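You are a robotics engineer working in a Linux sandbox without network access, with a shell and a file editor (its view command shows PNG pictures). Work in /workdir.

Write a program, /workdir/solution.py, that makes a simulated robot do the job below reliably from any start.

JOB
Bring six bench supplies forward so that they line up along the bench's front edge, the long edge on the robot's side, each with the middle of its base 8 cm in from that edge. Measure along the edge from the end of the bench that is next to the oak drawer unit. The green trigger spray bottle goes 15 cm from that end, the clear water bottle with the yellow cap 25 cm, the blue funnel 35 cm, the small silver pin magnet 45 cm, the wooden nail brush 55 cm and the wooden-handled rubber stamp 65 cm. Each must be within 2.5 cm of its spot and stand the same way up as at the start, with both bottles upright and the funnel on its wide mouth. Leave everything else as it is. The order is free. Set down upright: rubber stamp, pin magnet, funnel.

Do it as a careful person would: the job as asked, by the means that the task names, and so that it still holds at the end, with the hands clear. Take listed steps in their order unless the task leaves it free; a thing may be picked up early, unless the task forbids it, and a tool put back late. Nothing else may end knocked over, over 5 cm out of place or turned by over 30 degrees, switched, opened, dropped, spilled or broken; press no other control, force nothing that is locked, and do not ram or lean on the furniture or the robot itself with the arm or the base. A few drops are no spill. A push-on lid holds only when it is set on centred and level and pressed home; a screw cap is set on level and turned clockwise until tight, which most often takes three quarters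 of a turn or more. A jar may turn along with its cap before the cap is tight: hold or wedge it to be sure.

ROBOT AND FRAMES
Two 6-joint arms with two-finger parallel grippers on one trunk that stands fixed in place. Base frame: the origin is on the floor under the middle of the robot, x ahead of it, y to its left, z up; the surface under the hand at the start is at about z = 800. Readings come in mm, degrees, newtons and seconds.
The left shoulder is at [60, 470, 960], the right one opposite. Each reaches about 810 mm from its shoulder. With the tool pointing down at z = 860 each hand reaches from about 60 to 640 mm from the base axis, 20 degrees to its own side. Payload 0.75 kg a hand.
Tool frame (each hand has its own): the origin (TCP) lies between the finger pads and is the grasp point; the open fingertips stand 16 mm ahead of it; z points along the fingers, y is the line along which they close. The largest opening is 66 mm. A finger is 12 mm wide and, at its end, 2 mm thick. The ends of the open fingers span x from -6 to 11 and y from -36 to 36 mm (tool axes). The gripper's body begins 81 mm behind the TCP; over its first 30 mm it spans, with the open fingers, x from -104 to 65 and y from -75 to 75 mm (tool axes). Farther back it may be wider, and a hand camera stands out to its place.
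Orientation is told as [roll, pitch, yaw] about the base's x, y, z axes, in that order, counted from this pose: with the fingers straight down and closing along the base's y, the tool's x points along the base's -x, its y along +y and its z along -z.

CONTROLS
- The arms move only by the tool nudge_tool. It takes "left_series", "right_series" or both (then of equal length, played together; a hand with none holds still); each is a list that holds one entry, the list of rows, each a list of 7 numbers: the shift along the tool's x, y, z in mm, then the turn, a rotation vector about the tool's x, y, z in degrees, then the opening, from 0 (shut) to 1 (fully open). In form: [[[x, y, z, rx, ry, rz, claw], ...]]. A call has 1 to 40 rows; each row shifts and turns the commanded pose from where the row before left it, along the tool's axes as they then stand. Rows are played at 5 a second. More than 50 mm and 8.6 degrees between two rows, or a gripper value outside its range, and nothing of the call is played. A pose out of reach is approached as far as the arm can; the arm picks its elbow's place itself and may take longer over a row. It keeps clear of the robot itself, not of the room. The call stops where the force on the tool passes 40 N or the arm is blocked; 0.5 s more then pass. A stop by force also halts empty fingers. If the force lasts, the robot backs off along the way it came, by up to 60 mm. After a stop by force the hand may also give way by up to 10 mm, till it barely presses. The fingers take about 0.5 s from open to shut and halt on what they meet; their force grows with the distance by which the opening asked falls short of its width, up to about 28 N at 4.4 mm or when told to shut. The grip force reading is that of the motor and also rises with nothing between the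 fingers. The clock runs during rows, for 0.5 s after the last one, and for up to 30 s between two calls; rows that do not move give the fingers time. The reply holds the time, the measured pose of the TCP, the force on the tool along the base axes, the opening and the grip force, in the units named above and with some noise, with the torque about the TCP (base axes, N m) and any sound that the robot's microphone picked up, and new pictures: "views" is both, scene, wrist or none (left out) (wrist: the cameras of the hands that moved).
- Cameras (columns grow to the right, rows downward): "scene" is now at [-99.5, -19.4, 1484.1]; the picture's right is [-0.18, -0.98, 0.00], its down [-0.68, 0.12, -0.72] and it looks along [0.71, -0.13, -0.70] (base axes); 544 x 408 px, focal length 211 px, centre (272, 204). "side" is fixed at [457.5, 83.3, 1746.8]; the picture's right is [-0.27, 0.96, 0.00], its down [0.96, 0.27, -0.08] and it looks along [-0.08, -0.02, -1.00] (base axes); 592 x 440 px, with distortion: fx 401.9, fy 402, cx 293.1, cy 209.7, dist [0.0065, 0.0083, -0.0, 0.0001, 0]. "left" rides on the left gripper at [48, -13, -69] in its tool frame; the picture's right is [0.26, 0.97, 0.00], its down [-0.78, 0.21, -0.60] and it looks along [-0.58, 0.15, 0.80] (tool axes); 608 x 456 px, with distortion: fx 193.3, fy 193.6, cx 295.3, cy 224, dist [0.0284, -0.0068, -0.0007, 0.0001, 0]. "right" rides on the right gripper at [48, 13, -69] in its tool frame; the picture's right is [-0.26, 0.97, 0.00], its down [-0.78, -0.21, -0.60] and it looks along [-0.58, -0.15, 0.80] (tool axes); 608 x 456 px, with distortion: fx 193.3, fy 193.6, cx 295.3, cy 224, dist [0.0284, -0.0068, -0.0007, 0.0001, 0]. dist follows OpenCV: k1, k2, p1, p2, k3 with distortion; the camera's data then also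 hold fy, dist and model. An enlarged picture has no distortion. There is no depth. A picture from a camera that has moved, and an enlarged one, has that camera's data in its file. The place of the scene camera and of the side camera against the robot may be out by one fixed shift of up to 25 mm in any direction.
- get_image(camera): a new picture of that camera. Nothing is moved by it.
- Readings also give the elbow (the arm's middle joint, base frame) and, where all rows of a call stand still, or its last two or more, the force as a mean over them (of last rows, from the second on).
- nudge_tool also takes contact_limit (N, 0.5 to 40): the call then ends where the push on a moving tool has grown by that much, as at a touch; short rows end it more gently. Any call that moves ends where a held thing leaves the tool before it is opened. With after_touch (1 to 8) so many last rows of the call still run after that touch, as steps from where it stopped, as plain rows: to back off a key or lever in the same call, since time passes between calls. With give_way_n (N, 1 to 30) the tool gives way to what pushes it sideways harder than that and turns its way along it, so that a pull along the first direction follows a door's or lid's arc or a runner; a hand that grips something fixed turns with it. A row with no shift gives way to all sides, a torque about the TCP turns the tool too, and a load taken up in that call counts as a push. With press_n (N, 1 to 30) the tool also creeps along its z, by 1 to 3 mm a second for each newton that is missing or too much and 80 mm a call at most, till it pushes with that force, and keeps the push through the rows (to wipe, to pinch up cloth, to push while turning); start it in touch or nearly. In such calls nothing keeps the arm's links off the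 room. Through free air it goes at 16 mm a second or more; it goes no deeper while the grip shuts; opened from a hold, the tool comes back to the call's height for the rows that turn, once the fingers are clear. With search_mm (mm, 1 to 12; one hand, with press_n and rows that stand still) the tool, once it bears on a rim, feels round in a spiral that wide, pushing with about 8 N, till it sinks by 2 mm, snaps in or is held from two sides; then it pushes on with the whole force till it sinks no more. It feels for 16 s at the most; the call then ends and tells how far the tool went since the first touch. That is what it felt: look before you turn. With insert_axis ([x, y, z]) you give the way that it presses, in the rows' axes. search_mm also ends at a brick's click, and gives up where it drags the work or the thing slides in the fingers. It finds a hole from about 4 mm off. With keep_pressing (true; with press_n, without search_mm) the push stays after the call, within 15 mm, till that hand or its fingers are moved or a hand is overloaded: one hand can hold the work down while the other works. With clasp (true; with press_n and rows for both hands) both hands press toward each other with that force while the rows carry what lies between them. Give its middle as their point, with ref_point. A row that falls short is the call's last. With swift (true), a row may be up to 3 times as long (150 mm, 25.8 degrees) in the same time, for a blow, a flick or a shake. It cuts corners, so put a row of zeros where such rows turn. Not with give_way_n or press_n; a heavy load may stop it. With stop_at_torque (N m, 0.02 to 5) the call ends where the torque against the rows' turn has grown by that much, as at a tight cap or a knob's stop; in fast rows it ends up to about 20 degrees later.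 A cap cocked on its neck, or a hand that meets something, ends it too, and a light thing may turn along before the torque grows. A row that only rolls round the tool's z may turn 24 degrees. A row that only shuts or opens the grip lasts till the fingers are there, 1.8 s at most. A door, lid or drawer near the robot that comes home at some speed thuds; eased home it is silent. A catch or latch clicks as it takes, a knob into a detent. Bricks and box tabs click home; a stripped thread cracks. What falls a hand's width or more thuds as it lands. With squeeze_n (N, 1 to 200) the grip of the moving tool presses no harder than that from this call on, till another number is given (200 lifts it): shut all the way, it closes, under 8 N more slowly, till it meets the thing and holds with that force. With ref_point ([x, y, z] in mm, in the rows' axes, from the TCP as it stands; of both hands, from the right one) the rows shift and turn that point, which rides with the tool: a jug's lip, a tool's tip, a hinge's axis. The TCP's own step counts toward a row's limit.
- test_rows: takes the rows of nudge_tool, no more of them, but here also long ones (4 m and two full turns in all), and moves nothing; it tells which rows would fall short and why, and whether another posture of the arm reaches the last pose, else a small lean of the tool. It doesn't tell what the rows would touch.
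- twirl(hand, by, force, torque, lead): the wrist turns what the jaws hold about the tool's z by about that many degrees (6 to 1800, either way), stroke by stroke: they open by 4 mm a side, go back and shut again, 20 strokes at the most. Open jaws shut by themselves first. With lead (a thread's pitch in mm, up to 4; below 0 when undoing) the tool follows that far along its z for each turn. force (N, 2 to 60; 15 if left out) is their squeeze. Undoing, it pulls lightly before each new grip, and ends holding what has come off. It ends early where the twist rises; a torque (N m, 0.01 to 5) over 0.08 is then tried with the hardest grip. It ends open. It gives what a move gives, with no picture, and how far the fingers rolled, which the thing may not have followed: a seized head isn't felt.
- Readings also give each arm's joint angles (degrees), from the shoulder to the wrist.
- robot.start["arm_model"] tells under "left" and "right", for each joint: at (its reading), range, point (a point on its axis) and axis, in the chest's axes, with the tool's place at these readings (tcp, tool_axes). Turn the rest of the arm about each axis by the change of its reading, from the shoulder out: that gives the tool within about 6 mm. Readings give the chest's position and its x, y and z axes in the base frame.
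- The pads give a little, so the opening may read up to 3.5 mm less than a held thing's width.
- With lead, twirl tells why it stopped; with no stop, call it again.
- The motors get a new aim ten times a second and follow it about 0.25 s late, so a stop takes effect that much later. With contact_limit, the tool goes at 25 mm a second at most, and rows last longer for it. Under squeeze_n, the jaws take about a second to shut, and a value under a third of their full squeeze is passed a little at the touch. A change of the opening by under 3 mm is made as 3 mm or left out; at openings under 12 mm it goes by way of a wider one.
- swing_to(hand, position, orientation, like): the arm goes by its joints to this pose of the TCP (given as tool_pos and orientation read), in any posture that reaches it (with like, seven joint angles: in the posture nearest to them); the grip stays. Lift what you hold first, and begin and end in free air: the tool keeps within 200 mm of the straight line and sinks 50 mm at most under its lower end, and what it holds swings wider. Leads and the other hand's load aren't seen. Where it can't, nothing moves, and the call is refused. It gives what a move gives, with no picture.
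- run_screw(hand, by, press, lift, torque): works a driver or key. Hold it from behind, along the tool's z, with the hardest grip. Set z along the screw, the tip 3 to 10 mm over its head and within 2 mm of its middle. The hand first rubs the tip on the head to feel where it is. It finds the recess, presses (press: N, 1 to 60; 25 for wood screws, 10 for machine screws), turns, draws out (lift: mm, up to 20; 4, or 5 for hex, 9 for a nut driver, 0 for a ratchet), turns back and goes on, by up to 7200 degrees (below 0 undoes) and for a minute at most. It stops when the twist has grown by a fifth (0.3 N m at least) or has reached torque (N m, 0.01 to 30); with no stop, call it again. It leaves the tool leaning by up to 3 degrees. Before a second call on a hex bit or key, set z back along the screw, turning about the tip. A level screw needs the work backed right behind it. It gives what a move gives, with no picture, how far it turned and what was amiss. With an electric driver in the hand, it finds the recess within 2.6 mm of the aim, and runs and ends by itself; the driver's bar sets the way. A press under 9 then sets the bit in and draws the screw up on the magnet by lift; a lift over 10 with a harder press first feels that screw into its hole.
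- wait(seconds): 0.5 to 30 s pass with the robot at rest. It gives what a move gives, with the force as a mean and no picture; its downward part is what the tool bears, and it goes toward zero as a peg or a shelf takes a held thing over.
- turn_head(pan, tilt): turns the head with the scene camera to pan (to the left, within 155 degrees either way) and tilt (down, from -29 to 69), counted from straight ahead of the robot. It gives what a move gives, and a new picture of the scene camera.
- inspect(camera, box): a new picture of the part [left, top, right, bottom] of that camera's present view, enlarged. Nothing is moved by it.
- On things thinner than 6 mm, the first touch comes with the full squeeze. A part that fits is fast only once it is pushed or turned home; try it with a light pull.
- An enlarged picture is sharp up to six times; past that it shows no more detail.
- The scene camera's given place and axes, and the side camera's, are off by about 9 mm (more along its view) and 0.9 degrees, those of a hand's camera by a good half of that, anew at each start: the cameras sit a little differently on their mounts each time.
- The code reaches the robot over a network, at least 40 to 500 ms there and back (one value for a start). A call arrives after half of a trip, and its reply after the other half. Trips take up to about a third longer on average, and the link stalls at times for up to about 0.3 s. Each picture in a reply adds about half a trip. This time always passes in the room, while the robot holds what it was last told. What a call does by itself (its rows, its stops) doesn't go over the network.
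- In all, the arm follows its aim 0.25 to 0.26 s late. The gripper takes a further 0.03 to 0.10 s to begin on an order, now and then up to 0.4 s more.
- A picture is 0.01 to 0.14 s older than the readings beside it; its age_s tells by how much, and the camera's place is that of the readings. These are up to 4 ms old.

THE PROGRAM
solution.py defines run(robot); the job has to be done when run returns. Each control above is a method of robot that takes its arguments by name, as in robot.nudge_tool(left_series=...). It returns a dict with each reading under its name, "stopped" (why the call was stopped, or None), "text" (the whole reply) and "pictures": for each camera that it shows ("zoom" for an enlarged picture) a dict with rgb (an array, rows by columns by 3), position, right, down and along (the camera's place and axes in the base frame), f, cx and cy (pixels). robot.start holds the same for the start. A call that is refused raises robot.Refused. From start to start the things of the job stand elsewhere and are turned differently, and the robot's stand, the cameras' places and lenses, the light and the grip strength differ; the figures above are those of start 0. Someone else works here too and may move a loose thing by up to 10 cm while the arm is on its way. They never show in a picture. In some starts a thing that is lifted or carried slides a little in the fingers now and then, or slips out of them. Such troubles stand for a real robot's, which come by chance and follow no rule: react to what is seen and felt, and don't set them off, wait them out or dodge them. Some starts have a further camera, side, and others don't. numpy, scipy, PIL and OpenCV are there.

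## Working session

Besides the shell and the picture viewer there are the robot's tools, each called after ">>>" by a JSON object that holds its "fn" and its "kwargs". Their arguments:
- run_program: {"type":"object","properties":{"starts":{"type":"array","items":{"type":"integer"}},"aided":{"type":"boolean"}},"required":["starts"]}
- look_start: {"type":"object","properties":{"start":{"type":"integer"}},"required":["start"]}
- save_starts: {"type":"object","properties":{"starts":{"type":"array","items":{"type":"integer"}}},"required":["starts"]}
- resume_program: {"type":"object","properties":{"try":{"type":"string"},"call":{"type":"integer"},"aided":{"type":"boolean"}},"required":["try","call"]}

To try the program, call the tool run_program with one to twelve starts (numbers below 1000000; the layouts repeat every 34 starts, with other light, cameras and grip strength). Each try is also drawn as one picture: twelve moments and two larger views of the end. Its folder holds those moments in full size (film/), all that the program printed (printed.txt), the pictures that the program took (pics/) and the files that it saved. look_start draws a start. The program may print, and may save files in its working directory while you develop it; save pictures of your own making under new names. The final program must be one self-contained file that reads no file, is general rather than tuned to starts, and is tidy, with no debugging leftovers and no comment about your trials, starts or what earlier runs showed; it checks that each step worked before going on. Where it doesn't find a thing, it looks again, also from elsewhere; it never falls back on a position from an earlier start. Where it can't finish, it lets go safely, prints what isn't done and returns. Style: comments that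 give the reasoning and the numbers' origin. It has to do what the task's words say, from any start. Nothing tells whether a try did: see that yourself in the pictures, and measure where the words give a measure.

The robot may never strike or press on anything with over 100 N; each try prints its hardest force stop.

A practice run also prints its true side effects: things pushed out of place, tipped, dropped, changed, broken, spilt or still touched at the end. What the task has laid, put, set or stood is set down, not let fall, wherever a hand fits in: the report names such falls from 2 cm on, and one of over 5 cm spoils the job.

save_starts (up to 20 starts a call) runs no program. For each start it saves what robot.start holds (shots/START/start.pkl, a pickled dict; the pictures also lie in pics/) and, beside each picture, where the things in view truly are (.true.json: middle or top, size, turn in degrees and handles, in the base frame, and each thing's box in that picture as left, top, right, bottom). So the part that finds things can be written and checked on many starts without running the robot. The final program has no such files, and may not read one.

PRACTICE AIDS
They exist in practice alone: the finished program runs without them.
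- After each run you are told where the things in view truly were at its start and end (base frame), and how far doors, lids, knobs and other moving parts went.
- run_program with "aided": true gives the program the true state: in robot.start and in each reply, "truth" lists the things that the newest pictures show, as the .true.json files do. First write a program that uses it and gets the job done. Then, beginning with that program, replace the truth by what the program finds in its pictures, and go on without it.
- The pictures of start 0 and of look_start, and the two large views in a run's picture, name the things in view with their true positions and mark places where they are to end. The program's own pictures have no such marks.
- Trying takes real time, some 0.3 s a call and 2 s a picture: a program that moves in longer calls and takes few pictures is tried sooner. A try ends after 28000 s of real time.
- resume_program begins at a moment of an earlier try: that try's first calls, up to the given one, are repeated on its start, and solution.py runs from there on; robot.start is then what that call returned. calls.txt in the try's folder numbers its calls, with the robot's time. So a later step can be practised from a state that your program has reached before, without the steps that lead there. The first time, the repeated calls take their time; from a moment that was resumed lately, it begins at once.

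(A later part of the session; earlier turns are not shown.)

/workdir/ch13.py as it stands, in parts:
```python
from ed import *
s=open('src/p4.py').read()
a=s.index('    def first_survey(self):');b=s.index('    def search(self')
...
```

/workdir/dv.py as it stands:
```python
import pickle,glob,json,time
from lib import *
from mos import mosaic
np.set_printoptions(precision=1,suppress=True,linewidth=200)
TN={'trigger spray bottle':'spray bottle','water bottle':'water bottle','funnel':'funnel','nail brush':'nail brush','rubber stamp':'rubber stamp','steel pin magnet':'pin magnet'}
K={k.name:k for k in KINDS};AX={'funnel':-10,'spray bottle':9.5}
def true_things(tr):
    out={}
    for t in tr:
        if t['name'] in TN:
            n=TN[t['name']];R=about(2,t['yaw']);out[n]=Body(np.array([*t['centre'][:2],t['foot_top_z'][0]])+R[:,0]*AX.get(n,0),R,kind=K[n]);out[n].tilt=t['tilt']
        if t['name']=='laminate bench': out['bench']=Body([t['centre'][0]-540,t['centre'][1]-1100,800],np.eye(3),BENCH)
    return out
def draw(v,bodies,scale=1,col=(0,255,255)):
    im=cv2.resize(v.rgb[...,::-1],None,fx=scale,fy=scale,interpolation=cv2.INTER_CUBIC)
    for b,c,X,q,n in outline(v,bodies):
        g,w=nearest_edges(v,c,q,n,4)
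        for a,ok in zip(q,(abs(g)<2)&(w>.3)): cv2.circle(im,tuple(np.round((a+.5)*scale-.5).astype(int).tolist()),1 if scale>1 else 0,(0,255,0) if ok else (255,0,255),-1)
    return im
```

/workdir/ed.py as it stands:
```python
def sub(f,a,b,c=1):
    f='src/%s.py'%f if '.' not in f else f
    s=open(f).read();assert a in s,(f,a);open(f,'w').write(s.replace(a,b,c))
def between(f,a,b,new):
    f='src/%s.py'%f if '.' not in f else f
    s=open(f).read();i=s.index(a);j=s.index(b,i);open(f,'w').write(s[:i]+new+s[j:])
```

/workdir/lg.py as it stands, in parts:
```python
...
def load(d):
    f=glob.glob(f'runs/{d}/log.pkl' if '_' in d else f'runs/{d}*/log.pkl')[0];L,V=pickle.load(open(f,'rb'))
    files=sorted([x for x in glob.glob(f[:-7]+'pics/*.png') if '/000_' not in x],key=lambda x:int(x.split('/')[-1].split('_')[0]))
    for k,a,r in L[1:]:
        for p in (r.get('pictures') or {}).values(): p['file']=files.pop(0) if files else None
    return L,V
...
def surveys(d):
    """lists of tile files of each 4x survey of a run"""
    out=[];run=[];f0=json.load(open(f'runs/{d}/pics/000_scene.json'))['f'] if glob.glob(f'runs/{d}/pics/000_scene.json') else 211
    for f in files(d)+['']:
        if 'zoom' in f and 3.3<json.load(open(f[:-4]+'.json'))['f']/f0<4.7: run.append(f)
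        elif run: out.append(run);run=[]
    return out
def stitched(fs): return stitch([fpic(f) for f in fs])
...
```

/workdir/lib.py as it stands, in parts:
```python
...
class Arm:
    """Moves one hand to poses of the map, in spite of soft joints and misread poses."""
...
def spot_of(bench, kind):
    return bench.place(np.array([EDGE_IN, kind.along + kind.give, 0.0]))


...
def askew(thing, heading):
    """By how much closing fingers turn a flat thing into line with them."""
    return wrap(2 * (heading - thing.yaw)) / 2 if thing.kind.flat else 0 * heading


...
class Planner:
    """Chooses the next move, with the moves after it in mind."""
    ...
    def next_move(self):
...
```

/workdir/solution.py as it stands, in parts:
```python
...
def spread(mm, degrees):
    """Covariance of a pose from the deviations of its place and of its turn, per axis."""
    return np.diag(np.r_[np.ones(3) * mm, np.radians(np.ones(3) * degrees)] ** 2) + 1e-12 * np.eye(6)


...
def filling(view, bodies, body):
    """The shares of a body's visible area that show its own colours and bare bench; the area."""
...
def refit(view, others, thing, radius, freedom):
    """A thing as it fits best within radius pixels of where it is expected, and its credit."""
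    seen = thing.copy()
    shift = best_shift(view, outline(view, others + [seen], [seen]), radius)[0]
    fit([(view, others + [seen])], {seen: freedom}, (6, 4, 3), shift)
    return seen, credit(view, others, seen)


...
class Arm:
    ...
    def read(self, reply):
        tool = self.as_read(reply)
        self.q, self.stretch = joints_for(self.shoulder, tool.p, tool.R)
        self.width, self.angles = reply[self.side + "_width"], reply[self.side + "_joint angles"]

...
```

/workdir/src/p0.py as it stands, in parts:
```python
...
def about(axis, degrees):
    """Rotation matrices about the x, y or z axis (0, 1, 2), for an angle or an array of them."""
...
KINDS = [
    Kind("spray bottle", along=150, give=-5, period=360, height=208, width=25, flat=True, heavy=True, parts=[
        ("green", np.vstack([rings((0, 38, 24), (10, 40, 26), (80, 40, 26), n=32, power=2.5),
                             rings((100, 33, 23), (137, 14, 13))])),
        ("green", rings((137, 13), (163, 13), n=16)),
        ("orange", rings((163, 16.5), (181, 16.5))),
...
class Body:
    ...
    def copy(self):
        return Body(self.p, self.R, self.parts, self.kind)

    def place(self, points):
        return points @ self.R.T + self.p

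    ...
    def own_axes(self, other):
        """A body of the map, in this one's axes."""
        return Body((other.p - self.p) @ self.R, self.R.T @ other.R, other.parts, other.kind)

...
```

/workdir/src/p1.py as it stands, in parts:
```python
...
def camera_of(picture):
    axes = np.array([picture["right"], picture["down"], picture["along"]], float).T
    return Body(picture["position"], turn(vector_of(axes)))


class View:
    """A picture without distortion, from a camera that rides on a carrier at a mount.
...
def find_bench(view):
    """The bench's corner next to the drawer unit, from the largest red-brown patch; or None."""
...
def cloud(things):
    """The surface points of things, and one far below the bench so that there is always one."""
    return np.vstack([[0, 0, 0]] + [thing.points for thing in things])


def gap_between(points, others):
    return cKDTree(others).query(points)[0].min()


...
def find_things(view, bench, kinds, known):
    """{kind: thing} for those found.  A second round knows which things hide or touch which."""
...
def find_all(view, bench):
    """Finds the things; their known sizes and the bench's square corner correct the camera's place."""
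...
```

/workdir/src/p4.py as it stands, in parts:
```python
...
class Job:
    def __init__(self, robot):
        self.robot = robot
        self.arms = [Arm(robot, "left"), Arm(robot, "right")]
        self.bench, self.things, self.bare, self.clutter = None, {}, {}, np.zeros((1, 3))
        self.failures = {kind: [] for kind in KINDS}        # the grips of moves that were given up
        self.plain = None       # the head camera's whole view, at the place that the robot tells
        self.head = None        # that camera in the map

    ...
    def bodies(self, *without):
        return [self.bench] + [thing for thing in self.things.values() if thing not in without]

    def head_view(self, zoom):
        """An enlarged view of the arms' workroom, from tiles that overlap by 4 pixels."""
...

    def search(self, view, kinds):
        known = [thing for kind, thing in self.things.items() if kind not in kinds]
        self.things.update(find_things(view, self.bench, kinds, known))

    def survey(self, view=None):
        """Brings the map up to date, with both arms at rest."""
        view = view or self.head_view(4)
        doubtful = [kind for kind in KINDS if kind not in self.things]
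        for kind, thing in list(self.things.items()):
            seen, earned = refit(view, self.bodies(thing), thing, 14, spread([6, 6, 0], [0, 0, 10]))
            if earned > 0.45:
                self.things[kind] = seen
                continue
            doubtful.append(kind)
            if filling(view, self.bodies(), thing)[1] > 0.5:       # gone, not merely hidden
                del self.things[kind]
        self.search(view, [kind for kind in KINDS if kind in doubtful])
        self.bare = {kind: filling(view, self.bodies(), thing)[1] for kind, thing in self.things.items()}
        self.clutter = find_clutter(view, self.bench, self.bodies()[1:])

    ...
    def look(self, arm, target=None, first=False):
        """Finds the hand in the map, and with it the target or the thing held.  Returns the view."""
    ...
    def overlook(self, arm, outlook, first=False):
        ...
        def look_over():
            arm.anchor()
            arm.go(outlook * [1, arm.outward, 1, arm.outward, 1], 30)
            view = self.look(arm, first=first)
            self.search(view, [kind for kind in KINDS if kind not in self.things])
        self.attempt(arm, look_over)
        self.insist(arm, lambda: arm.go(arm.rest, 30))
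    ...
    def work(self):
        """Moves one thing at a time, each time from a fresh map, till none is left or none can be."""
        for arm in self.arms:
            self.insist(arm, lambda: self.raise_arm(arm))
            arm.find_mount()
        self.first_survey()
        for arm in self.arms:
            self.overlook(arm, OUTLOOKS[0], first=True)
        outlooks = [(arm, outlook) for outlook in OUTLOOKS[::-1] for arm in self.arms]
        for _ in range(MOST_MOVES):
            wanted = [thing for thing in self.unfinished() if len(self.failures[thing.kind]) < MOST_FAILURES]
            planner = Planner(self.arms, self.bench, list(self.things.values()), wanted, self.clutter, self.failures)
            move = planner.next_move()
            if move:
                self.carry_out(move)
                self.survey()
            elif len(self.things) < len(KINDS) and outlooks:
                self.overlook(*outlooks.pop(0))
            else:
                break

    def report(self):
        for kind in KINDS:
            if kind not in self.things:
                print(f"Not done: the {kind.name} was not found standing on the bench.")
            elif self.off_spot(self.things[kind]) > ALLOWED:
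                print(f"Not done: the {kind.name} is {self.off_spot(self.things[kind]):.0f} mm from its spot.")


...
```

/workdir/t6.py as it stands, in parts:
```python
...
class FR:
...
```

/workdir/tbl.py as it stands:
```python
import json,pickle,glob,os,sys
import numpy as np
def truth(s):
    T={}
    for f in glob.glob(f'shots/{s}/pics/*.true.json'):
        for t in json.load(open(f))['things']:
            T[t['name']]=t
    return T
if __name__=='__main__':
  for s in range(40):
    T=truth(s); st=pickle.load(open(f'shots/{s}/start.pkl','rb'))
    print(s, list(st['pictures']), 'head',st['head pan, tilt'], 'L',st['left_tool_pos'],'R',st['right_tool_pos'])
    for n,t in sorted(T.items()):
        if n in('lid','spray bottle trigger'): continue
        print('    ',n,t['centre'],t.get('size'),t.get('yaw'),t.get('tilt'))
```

>>> {"fn": "run_program", "kwargs": {"starts": [5101,6133,6134,6136,6138,6139,6140,6143,6148]}}

```text
start 5101: the program ran to its end; ended at 381 s after 246 calls; force stops 0; side effects: none; picture: runs/029_start5101/film.png
truly, at the start (base frame, mm): nail brush middle [372.0, 85.0, 817.0], turned -90.0 degrees; laminate bench middle [810.0, 700.0, 400.0], turned -90.0 degrees; rubber stamp middle [585.0, 244.0, 839.0], turned -90.0 degrees; steel pin magnet middle [497.0, 188.0, 813.0], turned 177.0 degrees; trigger spray bottle middle [536.0, -201.0, 912.0], turned -90.0 degrees; water bottle middle [550.0, -60.0, 906.0], turned -90.0 degrees; funnel middle [650.0, 70.0, 862.0], turned -90.0 degrees; lid middle [550.0, -60.0, 1010.0], turned -90.0 degrees; spray bottle trigger middle [536.0, -170.0, 980.0], turned to -0.0 degrees (shut 0.0, open 20.0)
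truly, at the end (base frame, mm): nail brush middle [351.0, 148.0, 817.0], turned -90.0 degrees; laminate bench middle [810.0, 700.0, 400.0], turned -90.0 degrees; rubber stamp middle [353.0, 251.0, 839.0], turned -90.0 degrees; steel pin magnet middle [350.0, 54.0, 813.0], turned 107.0 degrees; trigger spray bottle middle [357.0, -248.0, 912.0], turned -131.0 degrees; water bottle middle [350.0, -150.0, 906.0], turned -150.0 degrees; funnel middle [343.0, -49.0, 862.0], turned -140.0 degrees; spray bottle trigger middle [377.0, -225.0, 980.0], turned to -0.0 degrees (shut 0.0, open 20.0); lid middle [350.0, -150.0, 1010.0], turned -150.0 degrees; big amethyst cluster middle [612.0, 477.0, 829.0], turned -90.0 degrees; pale amethyst middle [659.0, 459.0, 829.0], turned -90.0 degrees; long dark amethyst middle [655.0, 509.0, 824.0], turned -90.0 degrees; bismuth crystal middle [622.0, 556.0, 816.0], turned -90.0 degrees; green bismuth note middle [624.0, 570.0, 808.0], its own corners [[601.0, 593.0, 809.0], [596.0, 551.0, 808.0], [648.0, 543.0, 808.0], [646.0, 598.0, 808.0]], 100% lying open
truly, parts that move: spray bottle trigger turns from 0 (shut) to 20 (open) degrees: -0 at the start, -0 to -0 on the way, -0 at the end

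start 6133: the program ran to its end; ended at 504 s after 334 calls; force stops 3, the hardest at 40 N; side effects: none; picture: runs/029_start6133/film.png
truly, at the start (base frame, mm): nail brush middle [363.0, 58.0, 817.0], turned -90.0 degrees; laminate bench middle [810.0, 750.0, 400.0], turned -90.0 degrees; rubber stamp middle [531.0, 232.0, 839.0], turned -90.0 degrees; steel pin magnet middle [531.0, 158.0, 813.0], turned -23.0 degrees; trigger spray bottle middle [630.0, -146.0, 912.0], turned -90.0 degrees; water bottle middle [493.0, -53.0, 906.0], turned -89.0 degrees; funnel middle [650.0, 120.0, 862.0], turned -90.0 degrees; lid middle [493.0, -53.0, 1010.0], turned -89.0 degrees; spray bottle trigger middle [630.0, -115.0, 980.0], turned to -0.0 degrees (shut 0.0, open 20.0)
truly, at the end (base frame, mm): nail brush middle [354.0, 196.0, 817.0], turned -90.0 degrees; laminate bench middle [810.0, 750.0, 400.0], turned -90.0 degrees; rubber stamp middle [352.0, 300.0, 839.0], turned -93.0 degrees; steel pin magnet middle [350.0, 102.0, 813.0], turned -44.0 degrees; trigger spray bottle middle [362.0, -200.0, 912.0], turned -159.0 degrees; water bottle middle [352.0, -103.0, 906.0], turned -89.0 degrees; funnel middle [348.0, -9.0, 862.0], turned -137.0 degrees; spray bottle trigger middle [391.0, -189.0, 980.0], turned to -0.0 degrees (shut 0.0, open 20.0); lid middle [352.0, -103.0, 1010.0], turned -89.0 degrees; big amethyst cluster middle [612.0, 527.0, 829.0], turned -90.0 degrees; pale amethyst middle [659.0, 509.0, 829.0], turned -90.0 degrees; long dark amethyst middle [655.0, 559.0, 824.0], turned -90.0 degrees
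truly, parts that move: spray bottle trigger turns from 0 (shut) to 20 (open) degrees: -0 at the start, -0 to -0 on the way, -0 at the end; ultrasonic bath timer knob turns from 0 (shut) to 270 (open) degrees: 0 at the start, 0 to 0 on the way, 0 at the end; ultrasonic bath power button slides from 0 (shut) to 2 (open) mm: -0 at the start, -0 to -0 on the way, -0 at the end
Setback: the funnel is not where it was.
Setback: the right arm is stopped again and again.

start 6134: the program ran to its end; ended at 403 s after 249 calls; force stops 0; side effects: none; picture: runs/029_start6134/film.png
truly, at the start (base frame, mm): nail brush middle [390.0, 12.0, 817.0], turned -90.0 degrees; laminate bench middle [810.0, 700.0, 400.0], turned -90.0 degrees; rubber stamp middle [676.0, 272.0, 839.0], turned -90.0 degrees; steel pin magnet middle [617.0, 253.0, 813.0], turned -26.0 degrees; trigger spray bottle middle [538.0, -265.0, 912.0], turned -90.0 degrees; water bottle middle [465.0, -112.0, 906.0], turned 179.0 degrees; funnel middle [650.0, 70.0, 862.0], turned -90.0 degrees; lid middle [465.0, -112.0, 1010.0], turned 179.0 degrees; spray bottle trigger middle [538.0, -234.0, 980.0], turned to -0.0 degrees (shut 0.0, open 20.0)
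truly, at the end (base frame, mm): nail brush middle [350.0, 148.0, 817.0], turned -90.0 degrees; laminate bench middle [810.0, 700.0, 400.0], turned -90.0 degrees; rubber stamp middle [353.0, 248.0, 839.0], turned -159.0 degrees; steel pin magnet middle [350.0, 56.0, 813.0], turned -75.0 degrees; trigger spray bottle middle [351.0, -246.0, 912.0], turned -91.0 degrees; water bottle middle [351.0, -152.0, 906.0], turned -179.0 degrees; funnel middle [345.0, -50.0, 862.0], turned -139.0 degrees; spray bottle trigger middle [352.0, -215.0, 980.0], turned to -0.0 degrees (shut 0.0, open 20.0); lid middle [351.0, -152.0, 1010.0], turned -179.0 degrees; big amethyst cluster middle [612.0, 477.0, 829.0], turned -90.0 degrees; pale amethyst middle [659.0, 459.0, 829.0], turned -90.0 degrees; small bismuth bar middle [603.0, 549.0, 812.0], turned -90.0 degrees; long dark amethyst middle [655.0, 509.0, 824.0], turned -90.0 degrees; bismuth crystal middle [622.0, 556.0, 816.0], turned -90.0 degrees; green bismuth note middle [624.0, 570.0, 808.0], its own corners [[601.0, 593.0, 809.0], [596.0, 551.0, 808.0], [648.0, 543.0, 808.0], [646.0, 597.0, 808.0]], 100% lying open; small dark amethyst middle [683.0, 451.0, 818.0], turned -90.0 degrees
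truly, parts that move: spray bottle trigger turns from 0 (shut) to 20 (open) degrees: -0 at the start, -0 to -0 on the way, -0 at the end

start 6136: the program ran to its end; ended at 431 s after 241 calls; force stops 0; side effects: none; picture: runs/029_start6136/film.png
truly, at the start (base frame, mm): nail brush middle [458.0, -42.0, 817.0], turned -90.0 degrees; laminate bench middle [810.0, 750.0, 400.0], turned -90.0 degrees; rubber stamp middle [468.0, 169.0, 839.0], turned -90.0 degrees; steel pin magnet middle [619.0, 243.0, 813.0], turned 104.0 degrees; trigger spray bottle middle [566.0, -227.0, 912.0], turned -90.0 degrees; water bottle middle [550.0, -10.0, 906.0], turned -90.0 degrees; funnel middle [650.0, 120.0, 862.0], turned -90.0 degrees; lid middle [550.0, -10.0, 1010.0], turned -90.0 degrees; spray bottle trigger middle [566.0, -196.0, 980.0], turned to -0.0 degrees (shut 0.0, open 20.0)
truly, at the end (base frame, mm): nail brush middle [352.0, 196.0, 817.0], turned -5.0 degrees; laminate bench middle [810.0, 750.0, 400.0], turned -90.0 degrees; rubber stamp middle [351.0, 297.0, 839.0], turned -90.0 degrees; steel pin magnet middle [351.0, 100.0, 813.0], turned 113.0 degrees; trigger spray bottle middle [362.0, -201.0, 912.0], turned -150.0 degrees; water bottle middle [345.0, -107.0, 906.0], turned -150.0 degrees; funnel middle [342.0, -4.0, 862.0], turned -140.0 degrees; spray bottle trigger middle [389.0, -186.0, 980.0], turned to -0.0 degrees (shut 0.0, open 20.0); lid middle [345.0, -107.0, 1010.0], turned -150.0 degrees; big amethyst cluster middle [612.0, 527.0, 829.0], turned -90.0 degrees; pale amethyst middle [659.0, 509.0, 829.0], turned -90.0 degrees; small bismuth bar middle [603.0, 599.0, 812.0], turned -90.0 degrees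; long dark amethyst middle [655.0, 559.0, 824.0], turned -90.0 degrees; bismuth crystal middle [622.0, 606.0, 816.0], turned -90.0 degrees; small dark amethyst middle [683.0, 501.0, 818.0], turned -90.0 degrees
truly, parts that move: spray bottle trigger turns from 0 (shut) to 20 (open) degrees: -0 at the start, -0 to -0 on the way, -0 at the end

start 6138: the program ran to its end; ended at 396 s after 249 calls; force stops 0; side effects: none; picture: runs/029_start6138/film.png
truly, at the start (base frame, mm): nail brush middle [414.0, 105.0, 817.0], turned -90.0 degrees; laminate bench middle [860.0, 800.0, 400.0], turned -90.0 degrees; rubber stamp middle [594.0, 357.0, 839.0], turned -90.0 degrees; steel pin magnet middle [527.0, 301.0, 813.0], turned -119.0 degrees; trigger spray bottle middle [498.0, -129.0, 912.0], turned -90.0 degrees; water bottle middle [600.0, 40.0, 906.0], turned -90.0 degrees; funnel middle [700.0, 170.0, 862.0], turned -90.0 degrees; spray bottle trigger middle [498.0, -98.0, 980.0], turned to -0.0 degrees (shut 0.0, open 20.0); lid middle [600.0, 40.0, 1010.0], turned -90.0 degrees
truly, at the end (base frame, mm): nail brush middle [401.0, 248.0, 817.0], turned -90.0 degrees; laminate bench middle [860.0, 800.0, 400.0], turned -90.0 degrees; rubber stamp middle [403.0, 351.0, 839.0], turned -90.0 degrees; steel pin magnet middle [400.0, 151.0, 813.0], turned -119.0 degrees; trigger spray bottle middle [401.0, -146.0, 912.0], turned -91.0 degrees; water bottle middle [401.0, -52.0, 906.0], turned -140.0 degrees; funnel middle [406.0, 45.0, 862.0], turned -40.0 degrees; spray bottle trigger middle [401.0, -115.0, 980.0], turned to -0.0 degrees (shut 0.0, open 20.0); lid middle [401.0, -52.0, 1010.0], turned -140.0 degrees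; big amethyst cluster middle [662.0, 577.0, 829.0], turned -90.0 degrees
truly, parts that move: spray bottle trigger turns from 0 (shut) to 20 (open) degrees: -0 at the start, -0 to -0 on the way, -0 at the end

start 6139: the program ran to its end; ended at 370 s after 295 calls; force stops 0; side effects: none; picture: runs/029_start6139/film.png
truly, at the start (base frame, mm): nail brush middle [357.0, 107.0, 817.0], turned -90.0 degrees; laminate bench middle [810.0, 750.0, 400.0], turned -90.0 degrees; rubber stamp middle [433.0, 369.0, 839.0], turned -90.0 degrees; steel pin magnet middle [652.0, 120.0, 813.0], turned -98.0 degrees; trigger spray bottle middle [474.0, -88.0, 912.0], turned -90.0 degrees; water bottle middle [550.0, -10.0, 906.0], turned -90.0 degrees; funnel middle [641.0, 241.0, 862.0], turned -180.0 degrees; spray bottle trigger middle [474.0, -57.0, 980.0], turned to -0.0 degrees (shut 0.0, open 20.0); lid middle [550.0, -10.0, 1010.0], turned -90.0 degrees
truly, at the end (base frame, mm): nail brush middle [351.0, 198.0, 817.0], turned -89.0 degrees; laminate bench middle [810.0, 750.0, 400.0], turned -90.0 degrees; rubber stamp middle [351.0, 302.0, 839.0], turned -89.0 degrees; steel pin magnet middle [351.0, 99.0, 813.0], turned -39.0 degrees; trigger spray bottle middle [353.0, -198.0, 912.0], turned -90.0 degrees; water bottle middle [355.0, -102.0, 906.0], turned -130.0 degrees; funnel middle [343.0, 4.0, 862.0], turned 178.0 degrees; spray bottle trigger middle [354.0, -167.0, 980.0], turned to -0.0 degrees (shut 0.0, open 20.0); lid middle [355.0, -102.0, 1010.0], turned -130.0 degrees; big amethyst cluster middle [612.0, 527.0, 829.0], turned -90.0 degrees; pale amethyst middle [659.0, 509.0, 829.0], turned -90.0 degrees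; long dark amethyst middle [655.0, 559.0, 824.0], turned -90.0 degrees; bismuth crystal middle [622.0, 606.0, 816.0], turned -90.0 degrees; small dark amethyst middle [683.0, 501.0, 818.0], turned -90.0 degrees
truly, parts that move: spray bottle trigger turns from 0 (shut) to 20 (open) degrees: -0 at the start, -0 to -0 on the way, -0 at the end

start 6140: the program ran to its end; ended at 407 s after 297 calls; force stops 0; side effects: none; picture: runs/029_start6140/film.png
truly, at the start (base frame, mm): nail brush middle [534.0, 247.0, 817.0], turned -90.0 degrees; laminate bench middle [810.0, 800.0, 400.0], turned -90.0 degrees; rubber stamp middle [492.0, 400.0, 839.0], turned -90.0 degrees; steel pin magnet middle [584.0, 387.0, 813.0], turned -39.0 degrees; trigger spray bottle middle [488.0, -74.0, 912.0], turned -90.0 degrees; water bottle middle [550.0, 40.0, 906.0], turned -90.0 degrees; funnel middle [638.0, 195.0, 862.0], turned 0.0 degrees; spray bottle trigger middle [488.0, -43.0, 980.0], turned to -0.0 degrees (shut 0.0, open 20.0); lid middle [550.0, 40.0, 1010.0], turned -90.0 degrees; big amethyst cluster middle [612.0, 577.0, 829.0], turned -90.0 degrees; pale amethyst middle [659.0, 559.0, 829.0], turned -90.0 degrees
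truly, at the end (base frame, mm): nail brush middle [351.0, 249.0, 817.0], turned -129.0 degrees; laminate bench middle [810.0, 800.0, 400.0], turned -90.0 degrees; rubber stamp middle [355.0, 348.0, 839.0], turned -90.0 degrees; steel pin magnet middle [351.0, 150.0, 813.0], turned -38.0 degrees; trigger spray bottle middle [350.0, -146.0, 912.0], turned -91.0 degrees; water bottle middle [352.0, -56.0, 906.0], turned -120.0 degrees; funnel middle [364.0, 46.0, 862.0], turned -30.0 degrees; spray bottle trigger middle [350.0, -116.0, 980.0], turned to -0.0 degrees (shut 0.0, open 20.0); big amethyst cluster middle [612.0, 577.0, 829.0], turned -90.0 degrees; lid middle [352.0, -56.0, 1010.0], turned -120.0 degrees; pale amethyst middle [659.0, 559.0, 829.0], turned -90.0 degrees
truly, parts that move: spray bottle trigger turns from 0 (shut) to 20 (open) degrees: -0 at the start, -0 to -0 on the way, -0 at the end

start 6143: the program ran to its end; ended at 396 s after 249 calls; force stops 1, the hardest at 40 N; side effects: none; picture: runs/029_start6143/film.png
truly, at the start (base frame, mm): nail brush middle [448.0, 189.0, 817.0], turned -90.0 degrees; laminate bench middle [760.0, 750.0, 400.0], turned -90.0 degrees; rubber stamp middle [402.0, 218.0, 839.0], turned -90.0 degrees; steel pin magnet middle [397.0, 106.0, 813.0], turned 68.0 degrees; trigger spray bottle middle [580.0, -71.0, 912.0], turned -90.0 degrees; water bottle middle [500.0, -10.0, 906.0], turned -90.0 degrees; funnel middle [600.0, 120.0, 862.0], turned -90.0 degrees; lid middle [500.0, -10.0, 1010.0], turned -90.0 degrees; spray bottle trigger middle [580.0, -40.0, 980.0], turned to -0.0 degrees (shut 0.0, open 20.0); big amethyst cluster middle [562.0, 527.0, 829.0],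 turned -90.0 degrees; pale amethyst middle [609.0, 509.0, 829.0], turned -90.0 degrees; small dark amethyst middle [633.0, 501.0, 818.0], turned -90.0 degrees; field-found quartz middle [746.0, 296.0, 818.0], turned -90.0 degrees
truly, at the end (base frame, mm): nail brush middle [301.0, 199.0, 817.0], turned -129.0 degrees; laminate bench middle [760.0, 750.0, 400.0], turned -90.0 degrees; rubber stamp middle [303.0, 294.0, 839.0], turned -91.0 degrees; steel pin magnet middle [298.0, 99.0, 813.0], turned 57.0 degrees; trigger spray bottle middle [304.0, -191.0, 912.0], turned -79.0 degrees; water bottle middle [301.0, -103.0, 906.0], turned -90.0 degrees; funnel middle [294.0, -7.0, 862.0], turned -140.0 degrees; spray bottle trigger middle [298.0, -161.0, 980.0], turned to -0.0 degrees (shut 0.0, open 20.0); big amethyst cluster middle [562.0, 527.0, 829.0], turned -90.0 degrees; lid middle [301.0, -103.0, 1010.0], turned -90.0 degrees; pale amethyst middle [609.0, 509.0, 829.0], turned -90.0 degrees; small bismuth bar middle [553.0, 599.0, 812.0], turned -90.0 degrees; long dark amethyst middle [605.0, 559.0, 824.0], turned -90.0 degrees; small dark amethyst middle [633.0, 501.0, 818.0], turned -90.0 degrees; bismuth crystal middle [572.0, 606.0, 816.0], turned -90.0 degrees; green bismuth note middle [574.0, 620.0, 808.0], its own corners [[551.0, 643.0, 809.0], [546.0, 601.0, 808.0], [598.0, 593.0, 808.0], [596.0, 647.0, 808.0]], 100% lying open
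truly, parts that move: spray bottle trigger turns from 0 (shut) to 20 (open) degrees: -0 at the start, -0 to -0 on the way, -0 at the end

start 6148: the program ran to its end; ended at 473 s after 276 calls; force stops 0; side effects: none; picture: runs/029_start6148/film.png
truly, at the start (base frame, mm): nail brush middle [481.0, 19.0, 817.0], turned -90.0 degrees; laminate bench middle [810.0, 700.0, 400.0], turned -90.0 degrees; rubber stamp middle [589.0, 298.0, 839.0], turned -90.0 degrees; steel pin magnet middle [439.0, 118.0, 813.0], turned 21.0 degrees; trigger spray bottle middle [633.0, -151.0, 912.0], turned -90.0 degrees; water bottle middle [550.0, -60.0, 906.0], turned -90.0 degrees; funnel middle [650.0, 70.0, 862.0], turned -90.0 degrees; lid middle [550.0, -60.0, 1010.0], turned -90.0 degrees; spray bottle trigger middle [633.0, -120.0, 980.0], turned to -0.0 degrees (shut 0.0, open 20.0)
truly, at the end (base frame, mm): nail brush middle [350.0, 148.0, 817.0], turned -90.0 degrees; laminate bench middle [810.0, 700.0, 400.0], turned -90.0 degrees; rubber stamp middle [352.0, 248.0, 839.0], turned -90.0 degrees; steel pin magnet middle [350.0, 53.0, 813.0], turned 22.0 degrees; trigger spray bottle middle [353.0, -241.0, 912.0], turned -110.0 degrees; water bottle middle [349.0, -149.0, 906.0], turned -88.0 degrees; funnel middle [343.0, -53.0, 862.0], turned -140.0 degrees; spray bottle trigger middle [363.0, -212.0, 980.0], turned to -0.0 degrees (shut 0.0, open 20.0); lid middle [349.0, -149.0, 1010.0], turned -88.0 degrees; big amethyst cluster middle [612.0, 477.0, 829.0], turned -90.0 degrees; pale amethyst middle [659.0, 459.0, 829.0], turned -90.0 degrees; long dark amethyst middle [655.0, 509.0, 824.0], turned -90.0 degrees; bismuth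 crystal middle [622.0, 556.0, 816.0], turned -90.0 degrees; green bismuth note middle [624.0, 570.0, 808.0], its own corners [[601.0, 593.0, 809.0], [596.0, 551.0, 808.0], [648.0, 543.0, 808.0], [646.0, 598.0, 808.0]], 100% lying open
truly, parts that move: spray bottle trigger turns from 0 (shut) to 20 (open) degrees: -0 at the start, -0 to -0 on the way, -0 at the end; ultrasonic bath timer knob turns from 0 (shut) to 270 (open) degrees: 0 at the start, 0 to 0 on the way, 0 at the end
```

```bash
cd /workdir; cat > t38.py <<'E'
from lg import *
d=sys.argv[1];S=surveys(d);p=stitched(S[0]);head=camera_of(p);v=View(p,head);b=find_bench(v);th=find_all(v,b)
for fs in S:
    v=View(stitched(fs),head);th=find_things(v,b,KINDS,[])
    print(fs[0].split('/')[-1][:3],' '.join('%s %d,%d'%(k.name[:5],*b.own_axes(t).p[:2]) for k,t in th.items()))
E
python3 t38.py 029_start6133; head -5 runs/029_start6133/calls.txt | cut -c1-200; grep -i -n 'stop' runs/029_start6133/calls.txt runs/029_start6143/calls.txt | cut -c1-220
```

```text
023 spray 359,195 water 223,297 funne 379,480 rubbe 260,583 nail  92,409 pin m 260,509
084 spray 359,195 water 223,297 funne 379,480 rubbe 260,583 nail  83,548 pin m 260,509
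127 spray 359,195 water 83,247 funne 379,480 rubbe 260,583 nail  83,548 pin m 260,509
171 spray 359,195 water 83,247 funne 379,480 rubbe 81,652 nail  83,548 pin m 260,509
217 spray 359,195 water 83,247 funne 379,480 rubbe 81,652 nail  83,548 pin m 79,453
238 spray 359,195 water 83,247 funne 318,470 rubbe 81,652 nail  83,548 pin m 79,453
285 spray 359,195 water 83,247 funne 83,348 rubbe 81,652 nail  83,548 pin m 79,453
323 spray 341,175 water 83,247 funne 83,348 rubbe 81,652 nail  83,548 pin m 79,453
368 spray 83,146 water 83,247 funne 83,348 rubbe 81,652 nail  83,548 pin m 79,453
1 2.5 s nudge_tool
2 6.6 s nudge_tool
3 8.3 s nudge_tool
4 9.2 s nudge_tool
5 10.8 s nudge_tool
```

```bash
cd /workdir && cat > t39.py <<'E'
from t6 import *
def sim2(s,seed):
    T=true_things(tbl.truth(s).values());st=pickle.load(open(f'shots/{s}/start.pkl','rb'))
    if len(T)<7: return
    arms=[Arm(FR(st),h) for h in('left','right')];b=T.pop('bench');th=list(T.values());rg=np.random.default_rng(seed)
    vic=T[rg.choice(sys.argv[3].split(','))];done=False;out=[];bad=False
    for k in range(12):
        un=[t for t in th if np.linalg.norm(t.p-spot_of(b,t.kind))>5]
        if not un: break
        m=Planner(arms,b,th,un,np.zeros((1,3)),{k:[] for k in KINDS}).next_move()
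        if m is None: out.append('STUCK '+str([(t.kind.name,t.p[:2].round().tolist(),int(min(np.linalg.norm((t.p-a.shoulder)[:2]) for a in arms))) for t in un]));bad=True;break
        t=m.thing
        if t is vic and not done:
            done=True;p=t.p.copy()
            for _ in range(200):
                a=rg.uniform(0,6.3);t.p=p+rg.uniform(50,100)*np.array([np.cos(a),np.sin(a),0])
                if gap_between(t.points,cloud([o for o in th if o is not t]))>12 and 30<b.own_axes(t).p[0]<480: break
            out.append('J:%s %s>%s'%(t.kind.name[:3],p[:2].round(),t.p[:2].round()));continue
        t.R=about(2,t.yaw+askew(t,m.grip[3])+m.way_over[-1,3]-m.grip[3]);t.p=m.place.copy()
        hi=m.way_over[0,2]-m.grip[2]>50
        if hi or m.cost>13: bad=True;out.append('%s%s c%.0f'%(t.kind.name[:5],' HIGH' if hi else '',m.cost))
    print(s,'BAD' if bad else 'ok','|'.join(out),flush=True)
for seed in range(int(sys.argv[1]),int(sys.argv[2])): sim2(seed%34,seed)
E
(timeout 575 python3 t39.py 0 68 'funnel,funnel,rubber stamp,pin magnet,nail brush' > o1.txt 2>&1 & timeout 575 python3 t39.py 68 136 'funnel,funnel,rubber stamp,pin magnet,nail brush' > o2.txt 2>&1; wait); cat o1.txt o2.txt | wc -l; grep -h -v ' ok ' o1.txt o2.txt
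```

```text
80
```

```bash
cd /workdir && rm -rf src_029 && cp -r src src_029 && cat > ch14.py <<'E'
from ed import *
s=open('src/p4.py').read()
a=s.index('    def search(self');b=s.index('        self.bare = {kind')
s=s[:a]+'''    def search(self, view):
        """Looks all over a picture for the things that are not accounted for."""
        known = [thing for kind, thing in self.things.items() if kind not in self.unseen]
        found = find_things(view, self.bench, self.unseen, known)
        self.things.update(found)
        self.unseen = [kind for kind in self.unseen if kind not in found]

    def survey(self, view=None):
        """Brings the map up to date, with both arms at rest."""
        view = view or self.head_view(4)
        self.unseen = list(KINDS)
        for kind, thing in list(self.things.items()):
            seen, earned = refit(view, self.bodies(thing), thing, 14, spread([6, 6, 0], [0, 0, 10]))
            if earned > 0.45:       # a known place needs less credit than a new find
                self.things[kind] = seen
                self.unseen.remove(kind)
            elif filling(view, self.bodies(), thing)[1] > 0.5:      # gone, not merely hidden
                del self.things[kind]
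        self.search(view)
'''+s[b:]
open('src/p4.py','w').write(s)
sub('p4','''        self.bench, self.things, self.bare, self.clutter = None, {}, {}, np.zeros((1, 3))
''','''        self.bench, self.things, self.clutter = None, {}, np.zeros((1, 3))
        self.unseen = list(KINDS)       # not shown standing by the last survey, nor by a look since
        self.bare = {}          # for each thing, the share of its place that then looked like bare bench
''')
sub('p4','''            view = self.look(arm, first=first)
            self.search(view, [kind for kind in KINDS if kind not in self.things])
''','''            self.search(self.look(arm, first=first))
''')
sub('p4','elif len(self.things) < len(KINDS) and outlooks:','elif self.unseen and outlooks:')
sub('p4','''            if kind not in self.things:
                print(f"Not done: the {kind.name} was not found standing on the bench.")''','''            if kind in self.unseen or kind not in self.things:
                print(f"Not done: the {kind.name} is not seen standing on the bench.")''')
E
python3 ch14.py && python3 build.py final && awk 'length>120' solution.py; python3 -c "import solution"; sed -n '/^class Job/,/the hands. cameras/p' solution.py
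```

```text
class Job:
    def __init__(self, robot):
        self.robot = robot
        self.arms = [Arm(robot, "left"), Arm(robot, "right")]
        self.bench, self.things, self.clutter = None, {}, np.zeros((1, 3))
        self.unseen = list(KINDS)       # not shown standing by the last survey, nor by a look since
        self.bare = {}          # for each thing, the share of its place that then looked like bare bench
        self.failures = {kind: [] for kind in KINDS}        # the grips of moves that were given up
        self.plain = None       # the head camera's whole view, at the place that the robot tells
        self.head = None        # that camera in the map

    # -------------------------------------------------------------- the head's map

    def bodies(self, *without):
        return [self.bench] + [thing for thing in self.things.values() if thing not in without]

    def head_view(self, zoom):
        """An enlarged view of the arms' workroom, from tiles that overlap by 4 pixels."""
        size = self.plain.size
        pixels = self.plain.project(WORKROOM)[0].clip(0, size)
        tile, low = size // zoom, pixels.min(0)
        counts = np.ceil((pixels.max(0) - low - 4) / (tile - 4)).clip(1).astype(int)
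        low = np.minimum(low, size - 4 - counts * (tile - 4)).clip(0).astype(int)
        corners = [low + (tile - 4) * step for step in np.ndindex(*counts)]
        replies = [self.robot.inspect(camera="scene", box=np.r_[corner, corner + tile].tolist()) for corner in corners]
        return View(stitch([reply["pictures"]["zoom"] for reply in replies]), self.head)

    def first_survey(self):
        """Makes the map.  Every spot is measured from the bench's edges, so both have to be sure."""
        for pan in (5, -15, 25):
            picture = self.robot.turn_head(pan=pan, tilt=48)["pictures"]["scene"]
            self.plain, self.head = View(picture, camera_of(picture)), camera_of(picture)
            view = self.head_view(4)
            self.bench = find_bench(view)
            things = find_all(view, self.bench) if self.bench else {}
            if self.bench and edges_agree(view, self.bench):
                self.things = things
                return self.survey(view)
        raise Trouble("the bench's corner by the drawer unit was not found")

    def search(self, view):
        """Looks all over a picture for the things that are not accounted for."""
        known = [thing for kind, thing in self.things.items() if kind not in self.unseen]
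        found = find_things(view, self.bench, self.unseen, known)
        self.things.update(found)
        self.unseen = [kind for kind in self.unseen if kind not in found]

    def survey(self, view=None):
        """Brings the map up to date, with both arms at rest."""
        view = view or self.head_view(4)
        self.unseen = list(KINDS)
        for kind, thing in list(self.things.items()):
            seen, earned = refit(view, self.bodies(thing), thing, 14, spread([6, 6, 0], [0, 0, 10]))
            if earned > 0.45:       # a known place needs less credit than a new find
                self.things[kind] = seen
                self.unseen.remove(kind)
            elif filling(view, self.bodies(), thing)[1] > 0.5:      # gone, not merely hidden
                del self.things[kind]
        self.search(view)
        self.bare = {kind: filling(view, self.bodies(), thing)[1] for kind, thing in self.things.items()}
        self.clutter = find_clutter(view, self.bench, self.bodies()[1:])

    def check_still(self):
        """Raises Trouble if bare bench shows where a thing stood.  An arm can only hide it."""
        view = self.head_view(2)
        for kind, thing in self.things.items():
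            if filling(view, self.bodies(), thing)[1] > self.bare.get(kind, 1) + 0.4:
                raise Trouble(f"the {kind.name} has been moved")

    # -------------------------------------------------------------- the hands' cameras
```

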